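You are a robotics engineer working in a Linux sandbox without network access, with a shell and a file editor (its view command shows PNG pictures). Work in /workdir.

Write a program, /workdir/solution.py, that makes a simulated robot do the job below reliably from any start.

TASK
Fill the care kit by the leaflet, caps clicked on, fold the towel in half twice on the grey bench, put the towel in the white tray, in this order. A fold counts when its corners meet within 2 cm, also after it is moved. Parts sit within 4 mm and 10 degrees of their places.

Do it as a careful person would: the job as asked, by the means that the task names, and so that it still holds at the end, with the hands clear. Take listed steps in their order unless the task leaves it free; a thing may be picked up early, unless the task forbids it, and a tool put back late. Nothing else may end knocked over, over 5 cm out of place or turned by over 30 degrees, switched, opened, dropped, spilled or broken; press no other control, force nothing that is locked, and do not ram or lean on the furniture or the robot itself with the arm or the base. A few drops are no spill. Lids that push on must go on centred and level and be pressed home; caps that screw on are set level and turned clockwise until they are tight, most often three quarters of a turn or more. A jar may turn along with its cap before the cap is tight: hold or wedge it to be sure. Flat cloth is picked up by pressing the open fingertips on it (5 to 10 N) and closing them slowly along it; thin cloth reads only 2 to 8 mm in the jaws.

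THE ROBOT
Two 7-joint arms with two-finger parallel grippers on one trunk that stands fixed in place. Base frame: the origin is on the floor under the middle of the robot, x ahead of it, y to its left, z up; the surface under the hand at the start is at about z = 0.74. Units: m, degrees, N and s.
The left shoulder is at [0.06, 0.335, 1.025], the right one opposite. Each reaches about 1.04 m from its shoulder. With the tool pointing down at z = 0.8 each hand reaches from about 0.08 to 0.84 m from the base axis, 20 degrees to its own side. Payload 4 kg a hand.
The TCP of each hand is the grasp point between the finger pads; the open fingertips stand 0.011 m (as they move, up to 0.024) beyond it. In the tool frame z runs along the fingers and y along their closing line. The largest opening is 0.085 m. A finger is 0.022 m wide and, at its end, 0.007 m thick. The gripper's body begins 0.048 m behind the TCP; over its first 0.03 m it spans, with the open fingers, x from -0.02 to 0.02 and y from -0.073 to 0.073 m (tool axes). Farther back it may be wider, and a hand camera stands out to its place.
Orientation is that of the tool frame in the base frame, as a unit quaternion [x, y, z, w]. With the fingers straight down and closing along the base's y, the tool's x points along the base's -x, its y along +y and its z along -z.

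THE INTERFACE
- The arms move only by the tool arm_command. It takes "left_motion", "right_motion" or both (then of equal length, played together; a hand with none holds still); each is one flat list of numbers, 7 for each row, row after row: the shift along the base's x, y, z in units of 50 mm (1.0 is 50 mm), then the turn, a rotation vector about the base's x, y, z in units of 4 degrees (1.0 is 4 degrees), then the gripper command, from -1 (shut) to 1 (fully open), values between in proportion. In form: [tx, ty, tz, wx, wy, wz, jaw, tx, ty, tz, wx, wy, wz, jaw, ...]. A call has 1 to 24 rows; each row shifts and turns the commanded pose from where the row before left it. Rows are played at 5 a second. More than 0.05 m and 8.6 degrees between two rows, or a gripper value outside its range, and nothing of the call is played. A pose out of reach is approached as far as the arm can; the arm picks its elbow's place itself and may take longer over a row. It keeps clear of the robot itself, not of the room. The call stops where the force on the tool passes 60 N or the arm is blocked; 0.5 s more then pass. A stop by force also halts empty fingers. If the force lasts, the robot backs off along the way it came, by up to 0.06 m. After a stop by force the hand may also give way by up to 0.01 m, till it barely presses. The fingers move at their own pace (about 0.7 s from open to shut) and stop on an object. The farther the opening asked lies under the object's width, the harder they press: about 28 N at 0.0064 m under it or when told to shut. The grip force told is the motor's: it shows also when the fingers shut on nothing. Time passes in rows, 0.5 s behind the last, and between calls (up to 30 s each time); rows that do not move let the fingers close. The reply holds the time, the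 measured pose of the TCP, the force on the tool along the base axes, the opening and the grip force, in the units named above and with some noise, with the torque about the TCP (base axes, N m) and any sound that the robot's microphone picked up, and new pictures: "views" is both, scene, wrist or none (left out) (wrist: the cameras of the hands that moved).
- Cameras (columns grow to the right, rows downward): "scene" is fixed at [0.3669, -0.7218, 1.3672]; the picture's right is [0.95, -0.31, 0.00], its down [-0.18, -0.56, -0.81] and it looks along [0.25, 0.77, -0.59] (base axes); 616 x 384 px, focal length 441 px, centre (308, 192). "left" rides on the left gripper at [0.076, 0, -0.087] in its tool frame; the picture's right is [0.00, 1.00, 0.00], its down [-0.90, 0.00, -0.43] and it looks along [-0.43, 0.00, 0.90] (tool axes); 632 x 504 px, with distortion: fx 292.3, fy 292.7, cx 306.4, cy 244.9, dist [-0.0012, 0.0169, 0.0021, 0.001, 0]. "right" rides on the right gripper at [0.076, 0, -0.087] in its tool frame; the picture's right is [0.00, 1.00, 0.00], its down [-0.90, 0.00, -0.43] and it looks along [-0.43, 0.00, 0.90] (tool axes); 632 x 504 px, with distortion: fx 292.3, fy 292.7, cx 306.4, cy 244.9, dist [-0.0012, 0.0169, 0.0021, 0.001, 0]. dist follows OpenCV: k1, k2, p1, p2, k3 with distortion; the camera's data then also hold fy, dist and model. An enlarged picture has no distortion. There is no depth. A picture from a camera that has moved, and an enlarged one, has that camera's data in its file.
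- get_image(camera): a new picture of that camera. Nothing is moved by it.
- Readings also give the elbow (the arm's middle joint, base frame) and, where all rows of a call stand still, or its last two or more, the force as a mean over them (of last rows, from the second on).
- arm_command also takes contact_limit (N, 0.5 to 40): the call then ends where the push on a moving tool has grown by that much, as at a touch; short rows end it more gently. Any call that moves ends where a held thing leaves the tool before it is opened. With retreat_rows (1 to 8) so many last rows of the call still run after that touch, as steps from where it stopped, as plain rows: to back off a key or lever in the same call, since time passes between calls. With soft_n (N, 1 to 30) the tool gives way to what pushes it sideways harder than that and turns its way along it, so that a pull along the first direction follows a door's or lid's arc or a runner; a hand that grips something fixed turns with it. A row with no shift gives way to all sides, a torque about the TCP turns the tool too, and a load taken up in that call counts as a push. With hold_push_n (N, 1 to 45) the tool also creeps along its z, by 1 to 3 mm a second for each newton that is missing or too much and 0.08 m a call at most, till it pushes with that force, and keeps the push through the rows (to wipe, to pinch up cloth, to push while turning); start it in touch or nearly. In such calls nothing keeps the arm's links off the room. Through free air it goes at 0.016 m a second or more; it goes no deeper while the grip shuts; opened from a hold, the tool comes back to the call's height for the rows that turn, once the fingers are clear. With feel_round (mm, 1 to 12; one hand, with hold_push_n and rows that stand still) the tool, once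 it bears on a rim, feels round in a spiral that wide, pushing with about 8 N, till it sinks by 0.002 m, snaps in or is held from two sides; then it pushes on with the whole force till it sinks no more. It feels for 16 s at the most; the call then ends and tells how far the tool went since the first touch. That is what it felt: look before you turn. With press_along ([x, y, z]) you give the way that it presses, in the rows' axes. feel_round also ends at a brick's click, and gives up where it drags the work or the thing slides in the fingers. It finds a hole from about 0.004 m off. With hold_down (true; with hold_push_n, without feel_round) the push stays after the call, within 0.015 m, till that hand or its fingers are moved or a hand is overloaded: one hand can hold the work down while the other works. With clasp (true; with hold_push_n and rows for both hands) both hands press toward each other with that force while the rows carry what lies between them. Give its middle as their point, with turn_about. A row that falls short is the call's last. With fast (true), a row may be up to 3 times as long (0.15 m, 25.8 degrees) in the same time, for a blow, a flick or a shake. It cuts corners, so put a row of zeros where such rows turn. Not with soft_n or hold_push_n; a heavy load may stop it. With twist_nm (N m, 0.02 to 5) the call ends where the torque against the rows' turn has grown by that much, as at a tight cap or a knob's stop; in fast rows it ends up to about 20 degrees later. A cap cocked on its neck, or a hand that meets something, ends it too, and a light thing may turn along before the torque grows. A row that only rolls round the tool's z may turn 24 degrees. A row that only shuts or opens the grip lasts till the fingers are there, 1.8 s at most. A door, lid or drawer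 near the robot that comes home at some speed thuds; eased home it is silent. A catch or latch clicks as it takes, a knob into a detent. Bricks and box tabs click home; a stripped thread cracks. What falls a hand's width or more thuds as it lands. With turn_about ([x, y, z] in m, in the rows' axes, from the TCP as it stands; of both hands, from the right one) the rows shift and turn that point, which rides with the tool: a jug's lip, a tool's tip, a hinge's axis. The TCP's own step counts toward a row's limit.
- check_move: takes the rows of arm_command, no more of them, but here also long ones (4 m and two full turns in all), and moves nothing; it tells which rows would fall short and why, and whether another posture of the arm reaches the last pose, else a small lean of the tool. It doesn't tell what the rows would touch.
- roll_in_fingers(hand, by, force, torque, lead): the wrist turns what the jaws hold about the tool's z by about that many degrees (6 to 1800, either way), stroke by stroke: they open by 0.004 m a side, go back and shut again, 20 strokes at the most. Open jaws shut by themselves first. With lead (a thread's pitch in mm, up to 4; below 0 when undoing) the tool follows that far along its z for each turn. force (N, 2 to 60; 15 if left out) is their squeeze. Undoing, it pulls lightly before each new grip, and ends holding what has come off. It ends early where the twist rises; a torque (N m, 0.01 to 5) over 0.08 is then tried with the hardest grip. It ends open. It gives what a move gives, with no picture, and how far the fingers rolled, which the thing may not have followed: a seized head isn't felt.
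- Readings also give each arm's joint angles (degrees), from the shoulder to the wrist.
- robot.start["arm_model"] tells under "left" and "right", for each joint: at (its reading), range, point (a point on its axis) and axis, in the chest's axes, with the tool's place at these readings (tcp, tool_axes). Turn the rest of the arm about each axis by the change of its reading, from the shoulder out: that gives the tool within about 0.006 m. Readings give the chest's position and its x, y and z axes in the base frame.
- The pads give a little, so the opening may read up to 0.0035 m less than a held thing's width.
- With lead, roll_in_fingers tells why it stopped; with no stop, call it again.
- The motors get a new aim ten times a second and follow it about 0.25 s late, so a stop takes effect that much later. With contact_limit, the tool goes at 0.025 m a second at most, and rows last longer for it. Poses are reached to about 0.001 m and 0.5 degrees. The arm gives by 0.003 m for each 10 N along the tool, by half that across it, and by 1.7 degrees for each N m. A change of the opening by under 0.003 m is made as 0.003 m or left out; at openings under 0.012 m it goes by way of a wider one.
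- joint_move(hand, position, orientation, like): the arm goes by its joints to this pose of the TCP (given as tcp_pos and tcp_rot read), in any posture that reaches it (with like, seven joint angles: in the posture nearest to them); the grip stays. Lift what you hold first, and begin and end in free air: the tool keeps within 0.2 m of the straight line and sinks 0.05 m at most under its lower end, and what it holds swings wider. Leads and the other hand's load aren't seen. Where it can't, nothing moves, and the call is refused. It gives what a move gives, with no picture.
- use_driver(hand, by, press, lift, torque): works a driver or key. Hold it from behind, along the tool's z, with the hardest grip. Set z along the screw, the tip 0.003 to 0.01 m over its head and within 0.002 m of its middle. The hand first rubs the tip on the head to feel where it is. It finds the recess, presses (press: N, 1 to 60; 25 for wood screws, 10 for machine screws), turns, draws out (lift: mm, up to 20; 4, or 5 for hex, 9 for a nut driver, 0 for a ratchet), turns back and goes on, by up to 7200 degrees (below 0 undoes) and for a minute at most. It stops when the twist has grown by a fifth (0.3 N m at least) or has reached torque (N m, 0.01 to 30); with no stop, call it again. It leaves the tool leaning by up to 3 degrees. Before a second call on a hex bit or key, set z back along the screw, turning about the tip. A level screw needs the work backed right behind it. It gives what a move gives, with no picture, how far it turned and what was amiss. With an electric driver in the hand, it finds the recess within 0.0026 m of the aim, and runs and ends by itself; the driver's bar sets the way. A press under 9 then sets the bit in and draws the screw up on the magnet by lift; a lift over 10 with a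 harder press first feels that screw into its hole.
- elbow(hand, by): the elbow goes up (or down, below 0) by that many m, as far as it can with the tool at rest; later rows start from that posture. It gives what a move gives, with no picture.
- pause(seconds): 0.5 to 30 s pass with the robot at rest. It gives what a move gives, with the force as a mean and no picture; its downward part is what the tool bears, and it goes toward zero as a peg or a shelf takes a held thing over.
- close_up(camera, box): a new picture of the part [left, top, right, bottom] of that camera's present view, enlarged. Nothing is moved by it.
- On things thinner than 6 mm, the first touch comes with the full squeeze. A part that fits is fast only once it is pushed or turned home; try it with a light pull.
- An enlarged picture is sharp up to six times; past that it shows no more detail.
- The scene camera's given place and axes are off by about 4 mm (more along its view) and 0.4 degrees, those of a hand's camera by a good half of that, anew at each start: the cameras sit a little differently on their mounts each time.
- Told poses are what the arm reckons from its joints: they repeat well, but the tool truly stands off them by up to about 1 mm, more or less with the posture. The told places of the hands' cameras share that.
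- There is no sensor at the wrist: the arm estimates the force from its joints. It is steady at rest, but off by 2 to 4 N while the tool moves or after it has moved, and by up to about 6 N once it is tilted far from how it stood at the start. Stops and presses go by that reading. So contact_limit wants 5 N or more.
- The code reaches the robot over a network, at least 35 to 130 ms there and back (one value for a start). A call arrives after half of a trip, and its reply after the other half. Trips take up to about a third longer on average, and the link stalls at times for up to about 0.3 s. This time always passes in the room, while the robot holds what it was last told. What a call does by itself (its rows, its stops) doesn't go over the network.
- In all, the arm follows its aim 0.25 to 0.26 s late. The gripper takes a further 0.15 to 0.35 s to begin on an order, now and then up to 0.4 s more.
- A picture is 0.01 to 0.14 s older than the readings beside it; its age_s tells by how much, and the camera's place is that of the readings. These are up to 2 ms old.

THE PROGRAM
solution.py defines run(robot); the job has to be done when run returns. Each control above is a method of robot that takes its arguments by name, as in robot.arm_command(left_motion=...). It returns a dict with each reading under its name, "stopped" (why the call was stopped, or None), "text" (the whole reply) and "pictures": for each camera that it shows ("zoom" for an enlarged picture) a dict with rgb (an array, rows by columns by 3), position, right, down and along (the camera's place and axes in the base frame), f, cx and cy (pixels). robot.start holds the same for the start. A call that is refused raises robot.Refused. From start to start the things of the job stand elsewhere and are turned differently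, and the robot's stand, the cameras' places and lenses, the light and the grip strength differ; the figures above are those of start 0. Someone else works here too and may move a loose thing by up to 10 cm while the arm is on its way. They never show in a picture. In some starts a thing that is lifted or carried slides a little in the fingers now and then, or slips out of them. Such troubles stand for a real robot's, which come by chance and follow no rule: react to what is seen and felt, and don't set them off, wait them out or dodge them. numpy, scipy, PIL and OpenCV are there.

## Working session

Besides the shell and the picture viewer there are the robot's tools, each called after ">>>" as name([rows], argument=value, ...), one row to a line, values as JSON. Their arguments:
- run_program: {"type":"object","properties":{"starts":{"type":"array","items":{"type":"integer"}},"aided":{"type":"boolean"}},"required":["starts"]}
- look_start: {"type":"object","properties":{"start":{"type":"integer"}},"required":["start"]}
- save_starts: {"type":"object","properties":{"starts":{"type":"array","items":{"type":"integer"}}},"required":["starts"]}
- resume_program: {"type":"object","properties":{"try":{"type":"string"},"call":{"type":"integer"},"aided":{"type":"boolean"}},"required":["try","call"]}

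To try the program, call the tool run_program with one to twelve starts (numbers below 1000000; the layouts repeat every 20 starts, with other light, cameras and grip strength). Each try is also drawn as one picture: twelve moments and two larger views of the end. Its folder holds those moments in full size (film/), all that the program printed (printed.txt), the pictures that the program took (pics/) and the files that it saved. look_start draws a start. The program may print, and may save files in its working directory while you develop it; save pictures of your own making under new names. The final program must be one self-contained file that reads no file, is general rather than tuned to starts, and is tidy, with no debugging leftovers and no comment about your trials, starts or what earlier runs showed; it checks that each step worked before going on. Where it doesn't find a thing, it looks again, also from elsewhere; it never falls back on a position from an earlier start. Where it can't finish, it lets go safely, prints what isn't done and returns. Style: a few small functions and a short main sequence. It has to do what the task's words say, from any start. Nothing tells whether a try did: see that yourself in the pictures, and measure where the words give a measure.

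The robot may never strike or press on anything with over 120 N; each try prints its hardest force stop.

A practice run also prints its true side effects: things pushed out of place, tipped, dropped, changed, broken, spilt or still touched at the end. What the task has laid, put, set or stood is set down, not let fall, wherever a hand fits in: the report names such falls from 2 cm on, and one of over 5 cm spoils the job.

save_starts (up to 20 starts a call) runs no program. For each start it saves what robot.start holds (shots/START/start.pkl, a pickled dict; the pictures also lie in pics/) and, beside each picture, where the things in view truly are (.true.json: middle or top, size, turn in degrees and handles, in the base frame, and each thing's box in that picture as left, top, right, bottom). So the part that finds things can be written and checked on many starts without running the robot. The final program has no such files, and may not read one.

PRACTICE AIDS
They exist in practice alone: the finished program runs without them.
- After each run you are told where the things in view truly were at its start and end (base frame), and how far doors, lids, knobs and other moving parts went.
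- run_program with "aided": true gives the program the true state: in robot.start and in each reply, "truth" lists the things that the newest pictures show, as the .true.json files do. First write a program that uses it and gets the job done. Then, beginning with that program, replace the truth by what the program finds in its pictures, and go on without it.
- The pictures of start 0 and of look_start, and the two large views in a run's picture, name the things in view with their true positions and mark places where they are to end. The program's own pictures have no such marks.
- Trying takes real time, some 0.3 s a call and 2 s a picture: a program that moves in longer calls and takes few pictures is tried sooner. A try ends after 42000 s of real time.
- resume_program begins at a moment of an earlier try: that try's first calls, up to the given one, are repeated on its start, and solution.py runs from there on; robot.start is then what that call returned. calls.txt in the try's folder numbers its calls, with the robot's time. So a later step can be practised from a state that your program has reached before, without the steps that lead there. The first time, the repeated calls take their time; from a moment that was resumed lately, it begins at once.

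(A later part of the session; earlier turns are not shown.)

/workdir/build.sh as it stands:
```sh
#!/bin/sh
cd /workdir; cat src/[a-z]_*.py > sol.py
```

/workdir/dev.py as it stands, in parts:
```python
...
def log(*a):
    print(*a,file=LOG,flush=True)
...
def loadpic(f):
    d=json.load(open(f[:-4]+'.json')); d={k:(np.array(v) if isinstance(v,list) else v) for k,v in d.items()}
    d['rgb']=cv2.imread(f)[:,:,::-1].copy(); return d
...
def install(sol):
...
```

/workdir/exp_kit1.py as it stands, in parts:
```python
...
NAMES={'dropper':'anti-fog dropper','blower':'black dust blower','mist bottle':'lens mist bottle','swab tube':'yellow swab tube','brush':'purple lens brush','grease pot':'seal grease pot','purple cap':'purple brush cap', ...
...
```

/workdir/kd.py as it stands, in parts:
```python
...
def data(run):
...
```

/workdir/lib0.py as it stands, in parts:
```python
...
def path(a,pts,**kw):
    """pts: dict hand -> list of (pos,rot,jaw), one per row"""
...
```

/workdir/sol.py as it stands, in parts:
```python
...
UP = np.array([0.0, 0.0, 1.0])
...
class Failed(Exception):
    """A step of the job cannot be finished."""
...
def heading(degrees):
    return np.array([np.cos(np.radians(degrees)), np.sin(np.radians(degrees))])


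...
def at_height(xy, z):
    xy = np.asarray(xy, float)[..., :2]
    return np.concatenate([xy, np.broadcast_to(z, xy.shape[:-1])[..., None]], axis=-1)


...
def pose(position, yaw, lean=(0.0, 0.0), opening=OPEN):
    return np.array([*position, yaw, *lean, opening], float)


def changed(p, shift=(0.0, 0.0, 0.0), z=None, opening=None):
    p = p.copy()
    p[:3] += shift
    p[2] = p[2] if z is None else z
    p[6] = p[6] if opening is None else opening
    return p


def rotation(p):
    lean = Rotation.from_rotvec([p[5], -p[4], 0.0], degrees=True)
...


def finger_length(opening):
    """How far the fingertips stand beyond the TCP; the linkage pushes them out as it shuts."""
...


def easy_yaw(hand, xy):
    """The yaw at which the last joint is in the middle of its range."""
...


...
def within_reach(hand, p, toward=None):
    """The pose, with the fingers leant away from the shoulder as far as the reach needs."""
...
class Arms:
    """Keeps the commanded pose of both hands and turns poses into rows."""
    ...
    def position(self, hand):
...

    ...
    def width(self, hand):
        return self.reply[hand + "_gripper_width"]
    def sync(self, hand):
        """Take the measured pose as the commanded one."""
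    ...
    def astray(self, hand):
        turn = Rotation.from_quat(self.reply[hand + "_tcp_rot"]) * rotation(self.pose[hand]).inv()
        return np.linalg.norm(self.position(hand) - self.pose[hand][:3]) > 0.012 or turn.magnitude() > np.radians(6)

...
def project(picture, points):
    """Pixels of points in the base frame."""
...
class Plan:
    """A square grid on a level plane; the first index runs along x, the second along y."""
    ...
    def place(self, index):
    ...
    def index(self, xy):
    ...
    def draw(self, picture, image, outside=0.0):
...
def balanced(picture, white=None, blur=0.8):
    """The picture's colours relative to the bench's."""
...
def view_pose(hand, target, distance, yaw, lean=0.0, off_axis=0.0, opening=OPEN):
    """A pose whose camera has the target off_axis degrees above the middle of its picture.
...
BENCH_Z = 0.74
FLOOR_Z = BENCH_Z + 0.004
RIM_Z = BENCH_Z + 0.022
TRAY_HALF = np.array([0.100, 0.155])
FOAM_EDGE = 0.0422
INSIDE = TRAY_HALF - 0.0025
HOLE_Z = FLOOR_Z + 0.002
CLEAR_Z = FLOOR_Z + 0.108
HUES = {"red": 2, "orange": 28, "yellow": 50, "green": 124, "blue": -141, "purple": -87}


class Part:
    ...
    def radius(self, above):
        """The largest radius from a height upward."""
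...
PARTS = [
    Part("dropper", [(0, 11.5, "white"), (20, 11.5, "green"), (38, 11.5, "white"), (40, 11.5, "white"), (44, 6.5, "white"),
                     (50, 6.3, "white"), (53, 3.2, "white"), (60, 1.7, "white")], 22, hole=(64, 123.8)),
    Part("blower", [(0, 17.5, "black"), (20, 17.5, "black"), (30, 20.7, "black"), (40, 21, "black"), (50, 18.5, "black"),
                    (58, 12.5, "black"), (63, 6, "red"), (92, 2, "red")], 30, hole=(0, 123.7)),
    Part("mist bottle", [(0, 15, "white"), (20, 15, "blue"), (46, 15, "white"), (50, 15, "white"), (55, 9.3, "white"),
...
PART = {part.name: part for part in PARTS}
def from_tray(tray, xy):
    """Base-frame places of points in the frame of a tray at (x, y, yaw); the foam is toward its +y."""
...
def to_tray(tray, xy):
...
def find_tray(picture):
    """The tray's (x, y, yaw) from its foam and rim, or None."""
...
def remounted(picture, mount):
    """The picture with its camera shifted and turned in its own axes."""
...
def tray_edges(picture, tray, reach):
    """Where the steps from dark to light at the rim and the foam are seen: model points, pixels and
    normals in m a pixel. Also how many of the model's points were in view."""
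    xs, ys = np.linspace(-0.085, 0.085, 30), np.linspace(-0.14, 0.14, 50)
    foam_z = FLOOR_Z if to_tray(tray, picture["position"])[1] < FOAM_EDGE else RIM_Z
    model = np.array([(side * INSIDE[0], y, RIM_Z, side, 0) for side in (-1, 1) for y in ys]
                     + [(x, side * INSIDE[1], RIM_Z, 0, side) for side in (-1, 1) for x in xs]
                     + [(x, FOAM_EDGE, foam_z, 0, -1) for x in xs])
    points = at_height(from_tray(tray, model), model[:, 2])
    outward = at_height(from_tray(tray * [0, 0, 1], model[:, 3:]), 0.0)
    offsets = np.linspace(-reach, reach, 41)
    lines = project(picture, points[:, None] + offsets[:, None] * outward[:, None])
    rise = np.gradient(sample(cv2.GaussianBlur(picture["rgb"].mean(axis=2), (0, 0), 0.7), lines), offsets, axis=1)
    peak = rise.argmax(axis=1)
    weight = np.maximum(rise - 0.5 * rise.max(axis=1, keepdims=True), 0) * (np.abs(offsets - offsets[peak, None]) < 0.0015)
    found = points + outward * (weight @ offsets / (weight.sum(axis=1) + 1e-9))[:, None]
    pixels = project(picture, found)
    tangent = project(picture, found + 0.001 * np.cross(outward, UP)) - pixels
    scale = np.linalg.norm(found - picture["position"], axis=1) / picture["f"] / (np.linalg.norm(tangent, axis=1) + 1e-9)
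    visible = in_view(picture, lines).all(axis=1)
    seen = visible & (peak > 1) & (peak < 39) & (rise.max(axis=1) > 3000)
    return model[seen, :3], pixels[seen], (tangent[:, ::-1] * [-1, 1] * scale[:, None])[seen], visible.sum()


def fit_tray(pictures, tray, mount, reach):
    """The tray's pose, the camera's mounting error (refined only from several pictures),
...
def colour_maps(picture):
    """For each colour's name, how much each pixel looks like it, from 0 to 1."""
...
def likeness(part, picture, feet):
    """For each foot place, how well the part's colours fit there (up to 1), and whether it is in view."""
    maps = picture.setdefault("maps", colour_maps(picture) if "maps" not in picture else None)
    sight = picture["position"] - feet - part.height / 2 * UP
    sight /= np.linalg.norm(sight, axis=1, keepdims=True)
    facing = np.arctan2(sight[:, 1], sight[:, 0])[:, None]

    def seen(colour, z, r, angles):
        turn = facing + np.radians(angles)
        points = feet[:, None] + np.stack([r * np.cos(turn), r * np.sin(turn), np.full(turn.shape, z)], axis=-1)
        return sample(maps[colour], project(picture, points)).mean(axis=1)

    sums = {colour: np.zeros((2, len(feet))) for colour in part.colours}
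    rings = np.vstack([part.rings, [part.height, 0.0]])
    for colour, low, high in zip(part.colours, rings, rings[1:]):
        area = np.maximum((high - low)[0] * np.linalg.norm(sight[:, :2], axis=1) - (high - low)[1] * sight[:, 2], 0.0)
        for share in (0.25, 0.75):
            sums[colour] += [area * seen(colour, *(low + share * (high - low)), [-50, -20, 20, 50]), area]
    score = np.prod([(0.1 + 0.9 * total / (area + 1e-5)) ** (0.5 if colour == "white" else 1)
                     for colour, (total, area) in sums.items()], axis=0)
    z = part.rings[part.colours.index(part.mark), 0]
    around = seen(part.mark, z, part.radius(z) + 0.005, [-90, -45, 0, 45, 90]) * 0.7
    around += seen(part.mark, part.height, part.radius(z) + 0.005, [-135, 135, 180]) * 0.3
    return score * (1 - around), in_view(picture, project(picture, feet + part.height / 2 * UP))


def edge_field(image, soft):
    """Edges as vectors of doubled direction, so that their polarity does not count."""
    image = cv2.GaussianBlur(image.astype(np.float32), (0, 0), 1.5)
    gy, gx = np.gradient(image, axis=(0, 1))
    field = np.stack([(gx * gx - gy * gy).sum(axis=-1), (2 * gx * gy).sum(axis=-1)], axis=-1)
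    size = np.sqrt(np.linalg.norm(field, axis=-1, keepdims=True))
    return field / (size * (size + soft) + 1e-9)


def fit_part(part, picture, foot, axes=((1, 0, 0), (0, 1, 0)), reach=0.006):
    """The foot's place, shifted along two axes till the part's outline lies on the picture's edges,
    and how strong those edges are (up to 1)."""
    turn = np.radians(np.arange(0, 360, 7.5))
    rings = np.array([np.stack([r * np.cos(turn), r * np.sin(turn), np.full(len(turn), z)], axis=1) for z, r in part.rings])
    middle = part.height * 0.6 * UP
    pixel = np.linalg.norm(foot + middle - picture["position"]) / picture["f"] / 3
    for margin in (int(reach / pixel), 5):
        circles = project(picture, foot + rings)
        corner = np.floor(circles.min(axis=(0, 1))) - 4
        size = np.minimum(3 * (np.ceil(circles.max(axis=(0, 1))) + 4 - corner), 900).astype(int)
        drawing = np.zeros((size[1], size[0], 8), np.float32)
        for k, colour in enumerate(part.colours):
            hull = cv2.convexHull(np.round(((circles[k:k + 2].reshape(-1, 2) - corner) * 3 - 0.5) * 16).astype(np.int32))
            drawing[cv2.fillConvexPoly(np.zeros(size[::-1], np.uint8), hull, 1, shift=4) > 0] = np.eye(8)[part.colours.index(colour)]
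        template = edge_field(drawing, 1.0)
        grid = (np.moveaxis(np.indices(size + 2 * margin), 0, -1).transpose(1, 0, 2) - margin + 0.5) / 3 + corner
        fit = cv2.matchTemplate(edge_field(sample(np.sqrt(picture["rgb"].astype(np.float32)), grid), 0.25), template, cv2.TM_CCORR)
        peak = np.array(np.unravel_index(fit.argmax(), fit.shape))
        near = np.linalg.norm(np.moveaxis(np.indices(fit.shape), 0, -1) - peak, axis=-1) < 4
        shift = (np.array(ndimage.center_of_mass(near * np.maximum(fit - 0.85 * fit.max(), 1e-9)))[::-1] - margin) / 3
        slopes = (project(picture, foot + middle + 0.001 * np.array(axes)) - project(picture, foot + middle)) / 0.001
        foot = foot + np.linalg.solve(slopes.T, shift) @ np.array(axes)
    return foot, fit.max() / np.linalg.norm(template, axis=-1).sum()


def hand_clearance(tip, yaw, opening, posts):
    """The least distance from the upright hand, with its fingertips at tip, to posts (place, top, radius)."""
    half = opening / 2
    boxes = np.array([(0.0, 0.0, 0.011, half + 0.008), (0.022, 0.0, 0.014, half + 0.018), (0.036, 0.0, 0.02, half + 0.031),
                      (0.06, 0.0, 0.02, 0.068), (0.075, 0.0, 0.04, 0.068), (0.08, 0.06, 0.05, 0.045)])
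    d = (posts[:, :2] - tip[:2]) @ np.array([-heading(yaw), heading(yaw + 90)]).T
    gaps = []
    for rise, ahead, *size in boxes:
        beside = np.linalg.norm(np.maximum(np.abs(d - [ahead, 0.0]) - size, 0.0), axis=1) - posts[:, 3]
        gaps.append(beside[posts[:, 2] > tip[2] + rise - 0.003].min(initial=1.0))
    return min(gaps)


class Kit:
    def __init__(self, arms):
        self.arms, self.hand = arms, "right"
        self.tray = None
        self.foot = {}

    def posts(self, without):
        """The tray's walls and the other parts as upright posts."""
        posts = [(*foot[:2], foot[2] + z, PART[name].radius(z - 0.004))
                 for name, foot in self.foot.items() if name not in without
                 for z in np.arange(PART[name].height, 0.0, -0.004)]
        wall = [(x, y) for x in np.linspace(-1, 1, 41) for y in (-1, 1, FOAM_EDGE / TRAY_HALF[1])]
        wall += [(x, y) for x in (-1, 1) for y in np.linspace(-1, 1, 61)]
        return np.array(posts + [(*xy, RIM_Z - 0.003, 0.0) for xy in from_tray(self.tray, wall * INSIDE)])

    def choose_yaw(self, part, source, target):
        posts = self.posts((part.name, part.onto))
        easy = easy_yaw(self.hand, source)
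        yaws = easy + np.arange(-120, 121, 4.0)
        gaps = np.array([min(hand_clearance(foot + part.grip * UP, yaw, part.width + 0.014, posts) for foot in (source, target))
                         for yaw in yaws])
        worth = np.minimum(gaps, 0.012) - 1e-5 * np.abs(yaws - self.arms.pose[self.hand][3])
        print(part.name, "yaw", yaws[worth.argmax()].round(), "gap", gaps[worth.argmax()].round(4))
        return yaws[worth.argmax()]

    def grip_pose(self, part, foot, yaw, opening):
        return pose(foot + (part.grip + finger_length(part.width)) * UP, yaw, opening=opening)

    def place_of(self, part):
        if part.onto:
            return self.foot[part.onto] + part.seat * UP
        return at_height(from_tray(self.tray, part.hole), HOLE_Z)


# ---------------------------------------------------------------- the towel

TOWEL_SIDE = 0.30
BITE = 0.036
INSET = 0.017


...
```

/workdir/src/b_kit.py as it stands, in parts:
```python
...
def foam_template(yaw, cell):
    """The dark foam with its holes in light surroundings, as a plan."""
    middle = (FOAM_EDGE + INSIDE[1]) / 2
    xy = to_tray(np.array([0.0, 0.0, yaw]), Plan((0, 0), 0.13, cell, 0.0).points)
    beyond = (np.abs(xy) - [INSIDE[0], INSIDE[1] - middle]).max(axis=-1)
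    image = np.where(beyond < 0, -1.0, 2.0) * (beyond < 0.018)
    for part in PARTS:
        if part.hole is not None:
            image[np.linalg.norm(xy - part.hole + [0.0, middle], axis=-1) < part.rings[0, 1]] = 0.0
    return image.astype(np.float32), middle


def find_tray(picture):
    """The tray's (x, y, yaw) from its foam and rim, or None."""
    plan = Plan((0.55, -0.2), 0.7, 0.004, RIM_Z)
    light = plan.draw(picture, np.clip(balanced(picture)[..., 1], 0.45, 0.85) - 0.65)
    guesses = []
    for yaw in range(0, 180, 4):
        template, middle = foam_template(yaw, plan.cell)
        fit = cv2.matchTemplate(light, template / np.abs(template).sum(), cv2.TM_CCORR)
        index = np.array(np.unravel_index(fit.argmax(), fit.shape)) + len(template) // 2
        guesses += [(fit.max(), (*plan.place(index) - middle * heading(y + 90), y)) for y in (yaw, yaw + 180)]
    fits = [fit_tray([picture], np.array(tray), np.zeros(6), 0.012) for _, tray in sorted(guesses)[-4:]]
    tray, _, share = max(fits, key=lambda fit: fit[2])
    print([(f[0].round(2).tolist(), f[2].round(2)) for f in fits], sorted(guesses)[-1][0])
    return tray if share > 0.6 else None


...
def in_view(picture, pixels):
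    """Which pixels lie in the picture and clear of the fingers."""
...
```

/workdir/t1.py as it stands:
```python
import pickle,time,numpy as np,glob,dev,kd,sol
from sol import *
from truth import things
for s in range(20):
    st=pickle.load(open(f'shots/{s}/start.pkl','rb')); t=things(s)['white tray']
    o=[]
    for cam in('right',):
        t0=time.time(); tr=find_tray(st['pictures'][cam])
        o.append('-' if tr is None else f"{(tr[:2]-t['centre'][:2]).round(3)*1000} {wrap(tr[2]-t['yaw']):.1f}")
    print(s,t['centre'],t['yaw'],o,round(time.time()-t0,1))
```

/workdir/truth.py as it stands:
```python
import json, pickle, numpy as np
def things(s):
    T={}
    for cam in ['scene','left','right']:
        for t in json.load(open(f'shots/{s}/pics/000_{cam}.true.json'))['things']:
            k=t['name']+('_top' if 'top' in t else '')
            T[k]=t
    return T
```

View /workdir/viz/a.png

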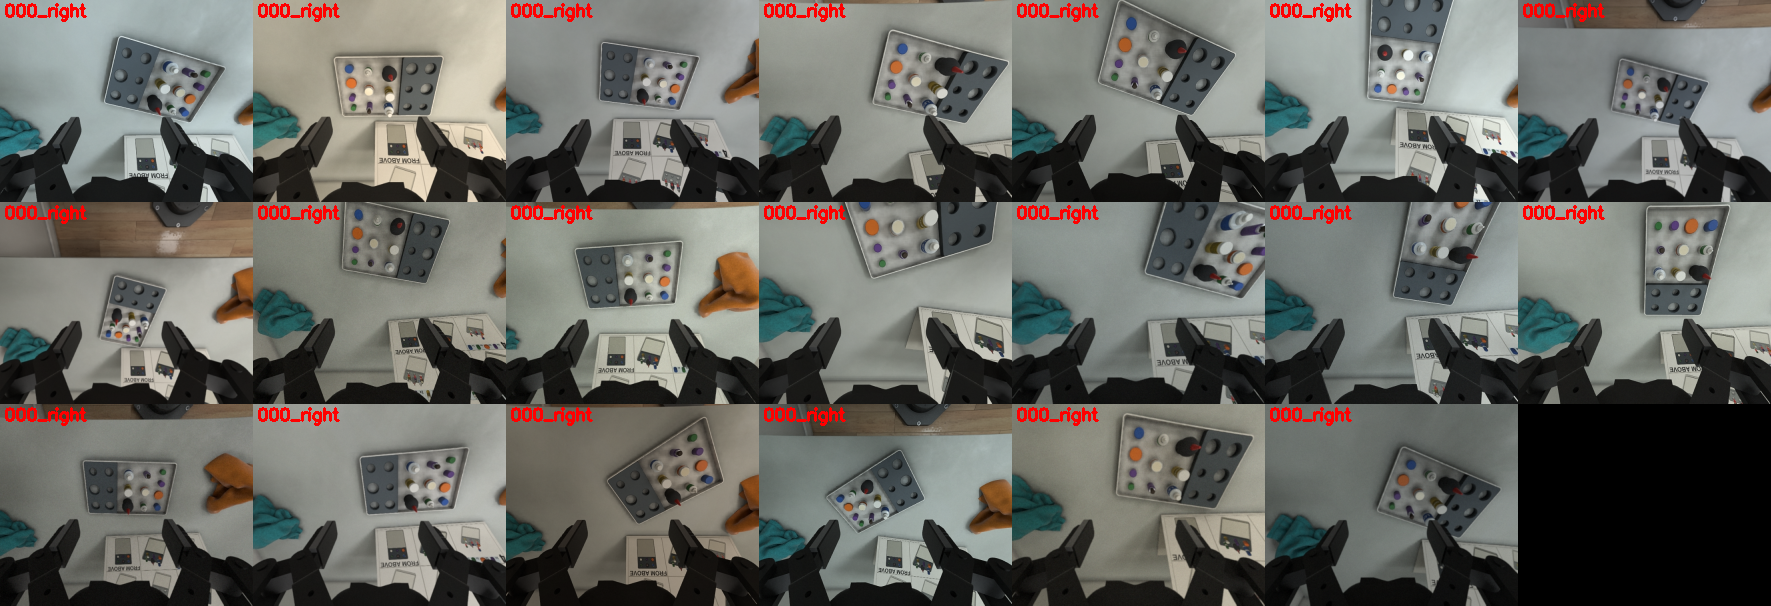

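```bash
cd /workdir && python3 - <<'EOF'
s=open('src/b_kit.py').read()
s=s.replace("    print([(f[0].round(2).tolist(), f[2].round(2)) for f in fits], sorted(guesses)[-1][0])\n","    print([float(f[2].round(2)) for f in fits], sorted(guesses)[-1][0])\n")
s=s.replace("""    light = plan.draw(picture, np.clip(balanced(picture)[..., 1], 0.45, 0.85) - 0.65)
""","""    rgb = balanced(picture, blur=1.5)
    foam = (np.abs(np.log(rgb[..., 2] / rgb[..., 0]) - 0.17) < 0.13) & (np.abs(rgb[..., 1] - 0.48) < 0.27)
    foam = plan.draw(picture, foam.astype(np.float32) - 0.4) * in_view(picture, project(picture, plan.points))
""")
s=s.replace("cv2.matchTemplate(light,","cv2.matchTemplate(foam,")
s=s.replace("image = np.where(beyond < 0, -1.0, 2.0) * (beyond < 0.018)","image = np.where(beyond < 0, 1.0, -1.0) * (beyond < 0.018)")
s=s.replace('"""The dark foam with its holes in light surroundings, as a plan."""','"""The foam with its holes and a margin round it, as a plan."""')
open('src/b_kit.py','w').write(s)
EOF
./build.sh; python3 t1.py | paste - - | cut -c1-220
```

```text
[0.45, 0.77, 0.45, 0.77] 0.46096975	0 [0.571, -0.221, 0.751] 165.0 ['[ 3. -3.] 0.0'] 0.3
[0.33, 0.85, 0.86, 0.33] 0.3852195	1 [0.536, -0.372, 0.751] 1.0 ['[-0. -2.] -0.3'] 0.3
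[0.46, 0.88, 0.46, 0.87] 0.48845428	2 [0.555, -0.325, 0.751] 172.0 ['[7. 2.] 0.1'] 0.3
[0.83, 0.5, 0.83, 0.5] 0.31665772	3 [0.532, -0.418, 0.751] -14.0 ['[-2.  2.] 0.3'] 0.3
[0.59, 0.42, 0.61, 0.42] 0.41537118	4 [0.471, -0.333, 0.751] -21.0 ['[-3.  1.] 0.2'] 0.3
[0.77, 0.8, 0.77, 0.84] 0.34649515	5 [0.418, -0.404, 0.751] 83.0 ['[2. 1.] 0.5'] 0.3
[0.86, 0.34, 0.84, 0.36] 0.2741669	6 [0.565, -0.218, 0.751] -14.0 ['[ 5. -1.] -0.4'] 0.3
[0.34, 0.75, 0.35, 0.77] 0.44714347	7 [0.628, -0.425, 0.751] 75.0 ['[ 6. -1.] 0.3'] 0.3
[0.92, 0.33, 0.92, 0.32] 0.4710949	8 [0.346, -0.428, 0.751] -10.0 ['[-3.  1.] 0.1'] 0.3
[0.38, 0.81, 0.8, 0.4] 0.475047	9 [0.533, -0.183, 0.751] -176.0 ['[ 0. -1.] -0.3'] 0.3
[0.41, 0.66, 0.41, 0.66] 0.24736068	10 [0.36, -0.478, 0.751] 17.0 ['[-2.  2.] -0.1'] 0.3
[0.35, 0.82, 0.34, 0.84] 0.4064689	11 [0.417, -0.382, 0.751] 165.0 ['[-2. -1.] 0.1'] 0.3
[0.89, 0.55, 0.88, 0.6] 0.47066283	12 [0.419, -0.351, 0.751] -99.0 ['[-2. -2.] -0.1'] 0.3
[0.8, 0.72, 0.78, 0.71] 0.34985837	13 [0.503, -0.4, 0.751] -90.0 ['[2. 0.] -0.1'] 0.3
[0.48, 0.88, 0.5, 0.88] 0.43467104	14 [0.515, -0.288, 0.751] 178.0 ['[-2. -3.] 0.6'] 0.3
[0.91, 0.51, 0.91, 0.51] 0.42398924	15 [0.511, -0.341, 0.751] -175.0 ['[1. 4.] -0.2'] 0.3
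[0.91, 0.58, 0.91, 0.58] 0.39679456	16 [0.538, -0.286, 0.751] -148.0 ['[ 1. -1.] 0.2'] 0.3
[0.46, 0.88, 0.46, 0.87] 0.48925197	17 [0.55, -0.323, 0.751] 31.0 ['[-0.  1.] 0.7'] 0.3
[0.84, 0.5, 0.83, 0.48] 0.46383566	18 [0.531, -0.253, 0.751] -8.0 ['[-1. -1.] -0.6'] 0.3
[0.65, 0.42, 0.65, 0.42] 0.21761684	19 [0.488, -0.366, 0.751] -21.0 ['[3. 0.] -0.0'] 0.3
```

```bash
cd /workdir && python3 - <<'EOF'
s=open('src/b_kit.py').read()
s=s.replace("    print([float(f[2].round(2)) for f in fits], sorted(guesses)[-1][0])\n","")
s=s.replace("(rise.max(axis=1) > 3000)","(rise.max(axis=1) > 12 * np.percentile(picture[\"rgb\"][::8, ::8], 80))")
s=s.replace('''    maps = picture.setdefault("maps", colour_maps(picture) if "maps" not in picture else None)
''','''    if "maps" not in picture:
        picture["maps"] = colour_maps(picture)
    maps = picture["maps"]
''')
s=s.replace('''def edge_field(''','''def find_part(part, pictures, tray, centre, half):
    """The likeliest place of a standing part's foot in a square round centre, and its likeness."""
    feet = Plan(centre, half, 0.0025, BENCH_Z).points.reshape(-1, 3)
    feet[(np.abs(to_tray(tray, feet)) < TRAY_HALF).all(axis=1), 2] = FLOOR_Z
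    scores, seen = np.transpose([np.hstack([likeness(part, picture, some) for some in np.array_split(feet, len(feet) // 20000 + 1)])
                                 for picture in pictures], (1, 0, 2))
    score = (scores * seen).sum(axis=0) / np.maximum(seen.sum(axis=0), (len(pictures) + 1) / 2)
    return feet[score.argmax()], score.max()


def edge_field(''')
open('src/b_kit.py','w').write(s)
EOF
./build.sh; cat > t2.py <<'EOF'
import pickle,time,numpy as np,glob,dev,kd,sol,json
from sol import *
np.set_printoptions(suppress=True,linewidth=200)
for s in (4,9):
    run=f'runs/011_start{s}'
    pics=[dev.loadpic(f) for f in sorted(glob.glob(run+'/pics/*_right.png'))[1:4]]
    T={t['name']:t for t in json.load(open(run+'/truth0.json')) if 'centre' in t}
    t0=time.time(); tr=find_tray(pics[1]); tr,mt,sh=fit_tray(pics,tr,np.zeros(6),0.008)
    print(s,tr.round(4),(mt[:3]*1000).round(2),np.degrees(mt[3:]).round(2),sh.round(2),round(time.time()-t0,1))
    pics=[remounted(p,mt) for p in pics]
    for part in PARTS:
        t0=time.time(); f,sc=find_part(part,pics,tr,tr[:2],0.2); t1=time.time()
        fits=[fit_part(part,p,f) for p in pics if in_view(p,project(p,f+part.height/2*UP))]
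        print(f'{part.name:12s}',((f[:2]-T[kd.NAMES[part.name]]['centre'][:2])*1000).round(1),round(sc,2),[((to_tray(tr,g)*1000).round(1).tolist(),round(float(q),2)) for g,q in fits],round(t1-t0,1),round(time.time()-t1,1))
EOF
python3 t2.py
```

```text
4 [  0.4695  -0.3326 339.1641] [-0.5   0.74 -2.13] [-0.25 -0.18 -0.06] 0.96 0.4
dropper      [-2.  -0.1] 0.69 [([-60.1, -57.9], 0.55), ([-60.0, -58.1], 0.54), ([-60.0, -58.0], 0.55)] 1.0 0.1
blower       [-1.5  1.9] 0.98 [([-54.0, 2.3], 0.74), ([-54.0, 2.0], 0.73), ([-54.0, 2.1], 0.74)] 0.5 0.1
mist bottle  [-2.   0.9] 0.83 [([60.2, 4.2], 0.58), ([60.2, 4.1], 0.55), ([60.3, 4.2], 0.56)] 0.5 0.1
swab tube    [ -69.5 -100.6] 0.3 [([-18.1, -110.0], 0.14)] 0.3 0.0
brush        [-1.5 -1.1] 0.37 [([60.4, -58.2], 0.62), ([60.4, -58.4], 0.59), ([60.4, -58.3], 0.57)] 0.5 0.0
grease pot   [-35.5 -40.6] 0.54 [([-18.1, -107.9], 0.32), ([-17.9, -107.8], 0.44)] 0.4 0.0
purple cap   [51.  41.4] 0.69 [([60.4, -58.1], 0.42), ([64.6, -62.2], 0.43), ([64.8, -62.2], 0.44)] 0.2 0.0
orange lid   [-2.5  1.9] 0.9 [([-19.1, -114.0], 0.28), ([-19.0, -114.0], 0.67)] 0.2 0.0
green cap    [0.5 3.9] 0.66 [([67.9, -114.1], 0.26), ([68.0, -113.9], 0.7)] 0.2 0.0
blue cap     [-2.   4.9] 0.63 [([-64.8, -113.2], 0.18), ([-65.9, -114.0], 0.66)] 0.2 0.0
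9 [  0.5327  -0.1837 183.484 ] [-0.14 -1.36 -2.27] [-0.12  0.05  0.25] 0.96 0.4
dropper      [ 1.2 -2.7] 0.51 [([-60.2, -58.7], 0.48), ([-60.2, -57.8], 0.47), ([-60.2, -58.3], 0.47)] 0.9 0.0
blower       [0.7 0.8] 0.95 [([-54.2, 1.3], 0.74), ([-54.2, 2.3], 0.74), ([-54.1, 2.0], 0.72)] 0.5 0.1
mist bottle  [-0.3 -0.2] 0.63 [([60.2, 3.5], 0.59), ([60.2, 4.3], 0.59), ([60.3, 4.1], 0.59)] 0.5 0.1
swab tube    [-75.8  60.8] 0.13 [([77.7, -67.3], 0.07), ([72.6, -69.0], 0.06), ([72.9, -69.6], 0.05)] 0.3 0.1
brush        [-1.3  0.3] 0.45 [([60.5, -59.0], 0.61), ([60.5, -58.1], 0.63), ([60.7, -58.4], 0.63)] 0.5 0.0
grease pot   [16.2 51.3] 0.5 [([-17.9, -108.8], 0.37), ([-17.9, -106.1], 0.5)] 0.4 0.0
purple cap   [-2.8 -2.7] 0.63 [([28.1, -114.8], 0.25), ([28.1, -113.9], 0.7)] 0.2 0.0
orange lid   [ 0.2 -0.7] 0.98 [([-18.9, -114.7], 0.31), ([-19.0, -114.0], 0.68)] 0.2 0.0
green cap    [-2.8 -3.2] 0.62 [([68.1, -114.8], 0.28), ([68.3, -113.9], 0.71)] 0.2 0.0
blue cap     [ 3.2 -3.7] 0.72 [([-65.8, -114.9], 0.26), ([-66.0, -113.9], 0.69)] 0.2 0.0
```

```bash
cd /workdir && cat > t3.py <<'EOF'
import pickle,time,numpy as np,glob,dev,kd,sol,json,sys
from sol import *
np.set_printoptions(suppress=True,linewidth=200)
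for s in map(int,sys.argv[1:]):
    M=kd.data(f'runs/013_start{s}')
    for m in M: m['pic']=dev.loadpic(m['file'])
    cal=[m['pic'] for m in M if m['tag'] in('survey','hover dropper','hover mist bottle','hover swab tube','hover orange lid')]
    tr,mt,sh=fit_tray(cal,M[0]['tray'],np.zeros(6),0.008)
    print(s,tr.round(4),(mt[:3]*1000).round(2),np.degrees(mt[3:]).round(2),sh.round(2))
    for part in PARTS:
        o=''
        for kind in('hover','down','carry','after'):
            m=[m for m in M if m['tag']==kind+' '+part.name][0]; p=remounted(m['pic'],mt); f=m['foot'][part.name]
            if kind=='carry':
                t2,_,sh=fit_tray([m['pic']],tr,mt,0.006); h=part.hole if part.hole is not None else PART[part.onto].hole
                o+=f' tray {((from_tray(t2,h)-from_tray(tr,h))*1000).round(1)} {sh:.2f}'
                R=Rotation.from_quat(m['rot']); g,q=fit_part(part,p,f,(R.apply([0,1,0]),UP))
                o+=f' held {((g-f)*1000).round(1)} {q:.2f} L{likeness(part,p,g[None])[0][0]:.2f}'
            else:
                g,q=fit_part(part,p,f+[.003,-.002,0]); L=likeness(part,p,g[None])[0][0]
                o+=f' |{kind[0]} {((g-f)*1000)[:2].round(1)} {q:.2f} L{L:.2f}'
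        print(f'{part.name:11s}'+o)
EOF
python3 t3.py 8 13
```

```text
8 [ 0.3444 -0.4281 -9.9185] [-0.93 -0.18  2.3 ] [-0.17  0.13 -0.03] 0.96
dropper     |h [-1.7  0.3] 0.55 L0.56 |d [-1.7 -0.3] 0.58 L0.96 tray [-0.4 -0.6] 0.85 held [-1.6  0.5 -1.7] 0.56 L0.83 |a [-1.7 -0.4] 0.61 L0.77
blower      |h [-1.3  0.6] 0.67 L0.99 |d [-1.   0.2] 0.57 L1.00 tray [-0.1 -0.9] 0.80 held [-0.1  0.1 -2.2] 0.49 L1.00 |a [-1.  -0.5] 0.53 L1.00
mist bottle |h [-1.7 -0.6] 0.59 L0.98 |d [-1.  -0.7] 0.56 L0.97 tray [-0.1 -0.6] 0.83 held [-0.5 -0.6  0.7] 0.41 L0.98 |a [-1.5 -0.2] 0.60 L0.90
swab tube   |h [-0.5 -0.7] 0.52 L0.97 |d [-0.3 -0.9] 0.55 L1.00 tray [-0.1 -0.6] 0.86 held [-1.4 -1.2 -0.7] 0.46 L0.94 |a [-1.4 -1. ] 0.63 L0.79
brush       |h [-1.2 -0.2] 0.61 L0.42 |d [-1.7 -0.6] 0.55 L0.51 tray [-0.2 -0.5] 0.86 held [-1.4  0.2  0.3] 0.47 L0.62 |a [-1.5  2. ] 0.38 L0.56
grease pot  |h [-1.5 -0.1] 0.36 L0.90 |d [-1.4 -0.5] 0.42 L0.96 tray [ 0.3 -0.5] 0.82 held [-0.9 -0.4 -0.4] 0.45 L0.97 |a [-1.5 -0. ] 0.61 L0.76
purple cap  |h [-1.1 -0.1] 0.65 L0.77 |d [-1.5 -0.4] 0.62 L0.76 tray [ 0.  -0.5] 0.86 held [-1.2 -1.1  0.6] 0.36 L0.97 |a [-1.5 -0.7] 0.36 L0.86
orange lid  |h [-1.8  0.1] 0.65 L0.99 |d [-1.6 -0.2] 0.61 L1.00 tray [ 0.2 -0.5] 0.80 held [-1.1 -0.8 -0.7] 0.60 L0.99 |a [-0.6 -1. ] 0.63 L1.00
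green cap   |h [-1.  -0.1] 0.66 L0.70 |d [-1.  -0.4] 0.57 L0.77 tray [ 0.1 -0.4] 0.81 held [-0.2 -0.4  1.3] 0.38 L0.87 |a [-1.5 -0.5] 0.57 L0.92
blue cap    |h [-0.9  0.4] 0.65 L0.92 |d [-1.   0.2] 0.54 L0.99 tray [ 0.1 -0.3] 0.86 held [-0.1 -0.6  1.8] 0.46 L0.87 |a [-1.4 -0.8] 0.64 L0.83
13 [  0.5041  -0.3994 -90.0746] [-1.78 -1.47 -1.82] [-0.27  0.06  0.05] 0.94
dropper     |h [1.2 0.9] 0.55 L0.86 |d [1.5 0.7] 0.54 L1.00 tray [0.2 0.2] 0.76 held [ 1.   1.1 -0.9] 0.56 L0.95 |a [1.1 0.8] 0.62 L0.88
blower      |h [1.4 0.8] 0.67 L0.99 |d [1.5 1. ] 0.64 L0.97 tray [-0.1  0.3] 0.84 held [0.9 1.1 0.2] 0.51 L0.94 |a [1.  0.7] 0.52 L1.00
mist bottle |h [1.3 0.5] 0.55 L1.00 |d [1.7 0.4] 0.55 L1.00 tray [-0.   0.2] 0.79 held [ 1.4  0.8 -0.8] 0.53 L0.97 |a [1.3 0.7] 0.59 L0.89
swab tube   |h [1.7 0.4] 0.45 L0.95 |d [ 2.1 -0.1] 0.57 L0.99 tray [0.2 0.3] 0.77 held [ 1.4  1.4 -0.6] 0.44 L0.96 |a [2.5 0.4] 0.56 L0.79
brush       |h [1.  0.9] 0.62 L0.36 |d [1.2 1.3] 0.55 L0.53 tray [ 0.2 -0. ] 0.82 held [ 0.7  1.  -0.1] 0.45 L0.63 |a [-0.2  1.8] 0.37 L0.30
grease pot  |h [1.  0.7] 0.49 L0.94 |d [0.9 1.3] 0.47 L0.95 tray [-0.2  0.5] 0.74 held [-0.1  0.2 -2.8] 0.61 L0.97 |a [0.7 0.5] 0.60 L0.84
purple cap  |h [1.  0.5] 0.64 L0.87 |d [1.6 1. ] 0.55 L0.90 tray [-0.2  0.4] 0.86 held [ 0.3 -0.2 -2.5] 0.51 L1.00 |a [1.1 1.1] 0.41 L0.84
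orange lid  |h [1.1 0.8] 0.68 L0.97 |d [1.  1.3] 0.63 L0.99 tray [-0.   0.3] 0.79 held [ 0.  -0.  -3.1] 0.64 L0.99 |a [0.6 0.8] 0.66 L0.97
green cap   |h [1.3 0.7] 0.66 L0.82 |d [1.3 1.1] 0.51 L0.86 tray [-0.1  0.3] 0.75 held [ 0.1 -0.  -2.6] 0.63 L1.00 |a [0.6 0.9] 0.60 L0.80
blue cap    |h [1.2 0.9] 0.65 L0.91 |d [0.9 1.2] 0.62 L0.97 tray [-0.1  0.4] 0.81 held [ 0.5 -0.  -2.5] 0.49 L0.98 |a [1.4 1.2] 0.66 L0.82
```

```bash
cd /workdir && python3 - <<'EOF'
s=open('src/b_kit.py').read()
i=s.index('def find_part('); j=s.index('def edge_field(')
s=s[:i]+s[j:]
i=s.index('def hand_clearance')
s=s[:i]+'''def find_part(part, pictures, tray, others):
    """Where the part stands in or round the tray, clear of the other parts' feet, or None."""
    feet = Plan(tray[:2], 0.29, 0.003, BENCH_Z).points.reshape(-1, 3)
    feet[(np.abs(to_tray(tray, feet)) < TRAY_HALF).all(axis=1), 2] = FLOOR_Z
    for foot in others:
        feet = feet[np.linalg.norm(feet[:, :2] - foot[:2], axis=1) > part.width / 2 + 0.008]
    scores, seen = np.transpose([np.hstack([likeness(part, picture, some) for some in np.array_split(feet, 3)])
                                 for picture in pictures], (1, 0, 2))
    score = (scores * seen).sum(axis=0) / np.maximum(seen.sum(axis=0), (len(pictures) + 1) / 2)
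    found = []
    for _ in range(3):
        k = score.argmax()
        fits = [fit_part(part, picture, feet[k]) for picture, visible in zip(pictures, seen[:, k]) if visible]
        if fits:
            foot, edges = max(fits, key=lambda fit: fit[1])
            found.append((score[k] * edges ** 2, foot))
        score[np.linalg.norm(feet - feet[k], axis=1) < 0.015] = 0.0
    worth, foot = max(found, key=lambda f: f[0], default=(0.0, None))
    print("  found", part.name, [round(float(f[0]), 3) for f in found])
    return foot if worth > 0.03 else None


def see_part(part, picture, foot, **options):
    """The foot's exact place if the part stands about there, else None."""
    foot, edges = fit_part(part, picture, foot, **options)
    like, visible = likeness(part, picture, foot[None])
    print("  see", part.name, round(float(edges), 2), round(float(like[0]), 2))
    return foot if edges > 0.25 and like[0] > 0.15 else None


'''+s[i:s.index('class Kit:')]+'''class Kit:
    """Fills the kit with the right hand."""

    def __init__(self, arms):
        self.arms, self.hand = arms, "right"
        self.mount = np.zeros(6)
        self.tray = None
        self.loose = {}
        self.placed = {}

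    def go(self, *poses, **options):
        return self.arms.go(self.hand, *[within_reach(self.hand, p) for p in poses], **options)

    def look(self, *poses, **options):
        """Move, and return the hand's picture from there."""
        self.go(*poses, rest=1, views="wrist", **options)
        return remounted(self.arms.reply["pictures"][self.hand], self.mount)

    def rise(self, z):
        here = self.arms.pose[self.hand]
        if here[2] < z - 0.01:
            self.go(changed(here, z=min(here[2] + 0.04, z)), changed(here, z=z), step=0.03)

    def views_round(self, centre, distance):
        """Pictures of a place from three sides."""
        yaws = easy_yaw(self.hand, centre) + np.array([-95, 0, 95])
        if self.arms.pose[self.hand][3] > yaws[1]:
            yaws = yaws[::-1]
        self.rise(CLEAR_Z + 0.1)
        for yaw in yaws:
            self.look(view_pose(self.hand, at_height(centre, RIM_Z), distance, yaw, -10, 16, self.arms.pose[self.hand][6]), step=0.05)
            yield self.arms.reply["pictures"][self.hand]

    def survey_tray(self):
        """Find the tray and measure it, and the camera's mounting, in pictures from three sides."""
        pictures = list(self.arms.reply.get("pictures", {}).values())[::-1]
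        searches = [(0.5, -0.3), (0.45, 0.0), (0.45, -0.55)]
        for _ in range(6):
            found = next((tray for tray in map(find_tray, pictures) if tray is not None), None)
            guess = self.tray if found is None else found
            if guess is None and not searches:
                break
            pictures = list(self.views_round(searches.pop(0), 0.42) if guess is None else self.views_round(guess[:2], 0.32))
            self.tray = None
            if guess is not None:
                tray, mount, share = fit_tray(pictures, guess, self.mount, 0.012)
                print("survey", tray.round(4), (mount * 1000).round(1), round(share, 2))
                if share > 0.7:
                    self.tray, self.mount = tray, mount
                    return [remounted(picture, mount) for picture in pictures]
        raise Failed("the tray was not found")

    def survey(self, held=None):
        """Find the tray and every part that is not yet in its place."""
        pictures = self.survey_tray()
        self.loose = {}
        for part in sorted(PARTS, key=lambda p: (p.name != "orange lid", p.onto is not None)):
            if part.name not in self.placed and part is not held:
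                foot = find_part(part, pictures, self.tray, self.feet().values())
                if foot is not None:
                    self.loose[part.name] = foot

    def feet(self):
        return dict(self.loose, **{name: at_height(from_tray(self.tray, p), p[2]) for name, p in self.placed.items()})

    def place_of(self, part):
        if part.onto:
            return self.feet()[part.onto] + part.seat * UP
        return at_height(from_tray(self.tray, part.hole), HOLE_Z)

    def follow_tray(self, picture):
        """Measure the tray anew. False if it is no longer where it was."""
        tray, _, share = fit_tray([picture], self.tray, np.zeros(6), 0.005)
        print("  tray", ((tray - self.tray) * [1000, 1000, 1]).round(1), round(share, 2))
        if share > 0.5:
            self.tray = tray
        return share > 0.5

    def choose_yaw(self, part, *feet):
        """The yaw that keeps the hand clearest of the walls and the other parts at these places."""
        posts = [(*foot[:2], foot[2] + z, PART[name].radius(z - 0.004))
                 for name, foot in self.feet().items() if name not in (part.name, part.onto)
                 for z in np.arange(PART[name].height, 0.0, -0.004)]
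        wall = [(x, y) for x in np.linspace(-1, 1, 41) for y in (-1, 1, FOAM_EDGE / INSIDE[1])]
        wall += [(x, y) for x in (-1, 1) for y in np.linspace(-1, 1, 61)]
        posts = np.array(posts + [(*xy, RIM_Z - 0.003, 0.0) for xy in from_tray(self.tray, wall * INSIDE)])
        yaws = easy_yaw(self.hand, feet[0]) + np.arange(-120, 121, 4.0)
        gaps = [min(hand_clearance(foot + part.grip * UP, yaw, part.width + JAW_PLAY, posts) for foot in feet) for yaw in yaws]
        return yaws[np.argmax(np.minimum(gaps, 0.012) - 1e-5 * np.abs(yaws - self.arms.pose[self.hand][3]))]

    def pick(self, part):
        """Take the part and lift it. Returns its foot's offset from the TCP, or None if it was not got."""
        foot = self.loose[part.name]
        yaw = self.choose_yaw(part, foot, self.place_of(part))
        reach = (part.grip + finger_length(part.width)) * UP
        self.rise(HOVER_Z)
        foot = see_part(part, self.look(pose(at_height(foot, HOVER_Z), yaw, opening=part.width + JAW_PLAY), step=0.05), foot)
        if foot is None:
            return None
        grip = pose(foot + reach, yaw, opening=part.width + JAW_PLAY)
        self.go(changed(grip, 0.05 * UP), step=0.03)
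        picture = self.look(grip, step=0.01, contact_limit=10)
        foot = None if self.arms.reply["stopped"] else see_part(part, picture, foot, reach=0.004)
        if foot is None:
            return None
        self.go(changed(grip, opening=part.width - 0.007))
        if abs(self.arms.width(self.hand) - part.width) > 0.004:
            self.go(grip)
            return None
        offset = foot - self.arms.position(self.hand)
        del self.loose[part.name]
        self.rise(CLEAR_Z - offset[2])
        return heading(yaw) @ offset[:2] * at_height(heading(yaw), 0.0) + offset[2] * UP

    def slip(self, part, picture, offset):
        """How far the part has slid down in the fingers, or None if it is gone or askew."""
        if abs(self.arms.width(self.hand) - part.width) > 0.004:
            return None
        foot = self.arms.position(self.hand) + rotation(self.arms.pose[self.hand]).apply(offset)
        seen = see_part(part, picture, foot, axes=(rotation(self.arms.pose[self.hand]).apply([0, 1, 0]), UP), reach=0.012)
        return None if seen is None else foot[2] - seen[2]

    def lower(self, goal, force, step=0.004):
        """Go down to a touch. Returns how far above the goal that was."""
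        self.go(changed(goal, -0.006 * UP), step=step, contact_limit=force)
        return self.arms.position(self.hand)[2] - goal[2]

    def snapped(self):
        return "snap" in self.arms.reply["text"]

    def release(self, part):
        self.go(changed(self.arms.pose[self.hand], opening=part.width + JAW_PLAY))
        here = self.arms.pose[self.hand]
        return self.look(changed(here, 0.04 * UP), changed(here, z=HOVER_Z), step=0.03)

    def press(self, part):
        """Press a cap home with the shut fingertips."""
        top = pose(self.place_of(part) + (part.height + finger_length(0.0)) * UP, self.arms.pose[self.hand][3], opening=0.0)
        self.go(changed(top, z=HOVER_Z), rest=1)
        self.go(changed(top, 0.015 * UP), step=0.02)
        for force in (30, 40):
            self.lower(changed(top, -0.025 * UP), force, 0.003)
            if self.snapped():
                return True
        return False

    def put(self, part, offset):
        """Set the held part in its place. Returns whether it went home."""
        arms, hand = self.arms, self.hand
        grip = arms.pose[hand].copy()
        offset = rotation(pose(UP, grip[3])).inv().apply(offset)
        depth = PART[part.onto].height - part.seat if part.onto else RIM_Z - HOLE_Z

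        def goal(z=None):
            p = pose(self.place_of(part) - rotation(pose(UP, grip[3])).apply(offset), grip[3], opening=grip[6])
            return p if z is None else changed(p, (z - self.place_of(part)[2]) * UP)

        picture = self.look(goal(CLEAR_Z))
        if not self.follow_tray(picture):
            self.survey(held=part)
            grip[3] = self.choose_yaw(part, self.place_of(part))
            self.look(goal(CLEAR_Z + 0.05), step=0.05)
        picture = self.look(goal(self.place_of(part)[2] + depth + 0.018), step=0.025)
        slid = self.slip(part, picture, offset)
        print("  slid", slid)
        if slid is None:
            return False
        offset[2] += slid * (slid > 0.003)
        above = self.lower(goal(), 7)
        print("  above", round(above, 4))
        if above > 0.006:
            self.go(arms.pose[hand], rest=2, hold_push_n=8, feel_round=5)
            arms.sync(hand)
            print("  felt", arms.reply["text"])
        if not part.onto:
            return arms.position(hand)[2] - goal()[2] < 0.006
        if not self.snapped():
            self.lower(changed(goal(), -0.008 * UP), 15, 0.002)
        return self.snapped()

    def fit(self, part):
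        """One try at bringing a part to its place, checked by eye."""
        offset = self.pick(part)
        if offset is None:
            return False
        home = self.put(part, offset)
        foot = see_part(part, self.release(part), self.place_of(part))
        if foot is None or np.linalg.norm(foot - self.place_of(part)) > 0.004:
            return False
        if part.onto and not home and not self.press(part):
            return False
        self.placed[part.name] = np.r_[to_tray(self.tray, foot), foot[2]]
        return True

    def fill(self):
        self.survey()
        for part in PARTS:
            for _ in range(4):
                print(part.name)
                if part.name in self.loose and self.fit(part):
                    break
                self.survey()
            else:
                raise Failed(f"the {part.name} is not in its place")
'''
s=s.replace("CLEAR_Z = FLOOR_Z + 0.108\n","CLEAR_Z = FLOOR_Z + 0.108\nHOVER_Z = CLEAR_Z + 0.025\nJAW_PLAY = 0.014\n")
s=s.replace("""    rings = np.array([np.stack([r * np.cos(turn), r * np.sin(turn), np.full(len(turn), z)], axis=1) for z, r in part.rings])
""","""    hidden = RIM_Z - HOLE_Z if foot[2] == HOLE_Z else 0.0
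    rings = np.array([at_height(r * np.stack([np.cos(turn), np.sin(turn)], axis=1), max(z, hidden)) for z, r in part.rings])
""")
open('src/b_kit.py','w').write(s)
s=open('src/a_base.py').read()
s=s.replace("""        turn = Rotation.from_quat(self.reply[hand + "_tcp_rot"]) * rotation(self.pose[hand]).inv()
        return np.linalg.norm(self.position(hand) - self.pose[hand][:3]) > 0.012 or turn.magnitude() > np.radians(6)""","""        \"\"\"Whether the hand is off its commanded pose without pressing on something.\"\"\"
        turn = Rotation.from_quat(self.reply[hand + "_tcp_rot"]) * rotation(self.pose[hand]).inv()
        off = np.linalg.norm(self.position(hand) - self.pose[hand][:3]) > 0.008 or turn.magnitude() > np.radians(6)
        return off and np.linalg.norm(self.force(hand)) < 9""")
open('src/a_base.py','w').write(s)
EOF
./build.sh; cat > solution.py <<'EOF'
import sys; sys.path.insert(0,'/workdir')
import sol, dev, json, re, kd
from sol import *
dev.install(sol)
def run(robot):
    arms=Arms(robot); kit=Kit(arms)
    dev.watch(robot,arms)
    try: kit.fill(); dev.log('KIT DONE',arms.reply['t'])
    except Failed as e: print('failed',e); dev.log('FAILED',e)
EOF
cat >> dev.py <<'EOF'
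def watch(robot,arms):
    """log every call with a sound, and things that moved while not held (aided only)"""
    TR={t['name']:t for t in robot.start.get('truth') or [] if 'centre' in t}; HELD={}
    cmd=robot.arm_command
    def arm_command(**k):
        r=cmd(**k)
        snd=[l for l in r['text'].split('\n') if 'heard' in l]
        if snd: log('   ',snd,r['t'])
        for t in r.get('truth') or []:
            if 'centre' not in t or t['name']=='towel': continue
            old=TR.get(t['name']); TR[t['name']]=t; n=t['name']
            rel=np.subtract(t['centre'],r['right_tcp_pos'])
            if np.linalg.norm(rel)<0.045 and r['right_grip_force']>8:
                if n in HELD and np.linalg.norm(rel-HELD[n])>0.002 or t['tilt']>2: log('  SLID',n,rel.round(4),HELD.get(n),t['tilt'],r['t'])
                HELD[n]=rel.round(4); TR[n]=None
            elif old and np.linalg.norm(np.subtract(old['centre'],t['centre']))>0.003: log('  MOVED',n,old['centre'],t['centre'],old['yaw'],t['yaw'],t['tilt'],'t',r['t'],'tcp',r['right_tcp_pos'])
        return r
    robot.arm_command=arm_command
EOF
cat > t4.py <<'EOF'
# offline check of the kit logic with recorded pictures is not possible; only syntax/flow here
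import sol,dev,glob,numpy as np,json,kd
from sol import *
for s in (4,9):
    run=f'runs/011_start{s}'
    pics=[dev.loadpic(f) for f in sorted(glob.glob(run+'/pics/*_right.png'))[1:]]
    pics=[pics[1],pics[4],pics[5]]
    tr,mt,sh=fit_tray(pics,find_tray(pics[0]),np.zeros(6),0.012); pics=[remounted(p,mt) for p in pics]; F={}
    for part in sorted(PARTS, key=lambda p: (p.name != "orange lid", p.onto is not None)):
        F[part.name]=find_part(part,pics,tr,F.values())
    print(sh,{k:(to_tray(tr,v)*1000).round().tolist() for k,v in F.items()})
EOF
time python3 t4.py | tr '\n' ';'
```

```text
  found orange lid [0.444, 0.033, 0.03];  found dropper [0.286, 0.016, 0.012];  found blower [0.26, 0.001, 0.0];  found mist bottle [0.347, 0.024, 0.011];  found swab tube [0.177, 0.027, 0.071];  found brush [0.218, 0.029, 0.004];  found grease pot [0.171, 0.003, 0.005];  found purple cap [0.498, 0.041, 0.02];  found green cap [0.471, 0.046, 0.028];  found blue cap [0.417, 0.042, 0.029];0.9264705882352942 {'orange lid': [-19.0, -114.0], 'dropper': [-60.0, -58.0], 'blower': [-54.0, 2.0], 'mist bottle': [60.0, 4.0], 'swab tube': [7.0, 4.0], 'brush': [60.0, -58.0], 'grease pot': [-0.0, -58.0], 'purple cap': [28.0, -114.0], 'green cap': [68.0, -114.0], 'blue cap': [-66.0, -114.0]};  found orange lid [0.452, 0.081, 0.024];  found dropper [0.298, 0.032, 0.003];  found blower [0.506, 0.014, 0.006];  found mist bottle [0.018, 0.022, 0.01];Traceback (most recent call last):
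  File "/workdir/t4.py", line 10, in <module>
    F[part.name]=find_part(part,pics,tr,F.values())
                 ~~~~~~~~~^^^^^^^^^^^^^^^^^^^^^^^^^
  File "/workdir/sol.py", line 480, in find_part
    feet = feet[np.linalg.norm(feet[:, :2] - foot[:2], axis=1) > part.width / 2 + 0.008]
                                             ~~~~^^^^
TypeError: 'NoneType' object is not subscriptable

real	0m13.355s
user	0m12.847s
sys	0m0.277s
```

```bash
cd /workdir && timeout 200 python3 fake.py 4 2>&1 | tail -5 | cut -c1-200
```

```text
  found green cap [0.025, 0.004, 0.0]
  found blue cap [0.406, 0.002, 0.002]
failed the dropper is not in its place
FAILED the dropper is not in its place
calls 23 t 69.69999999999999
```

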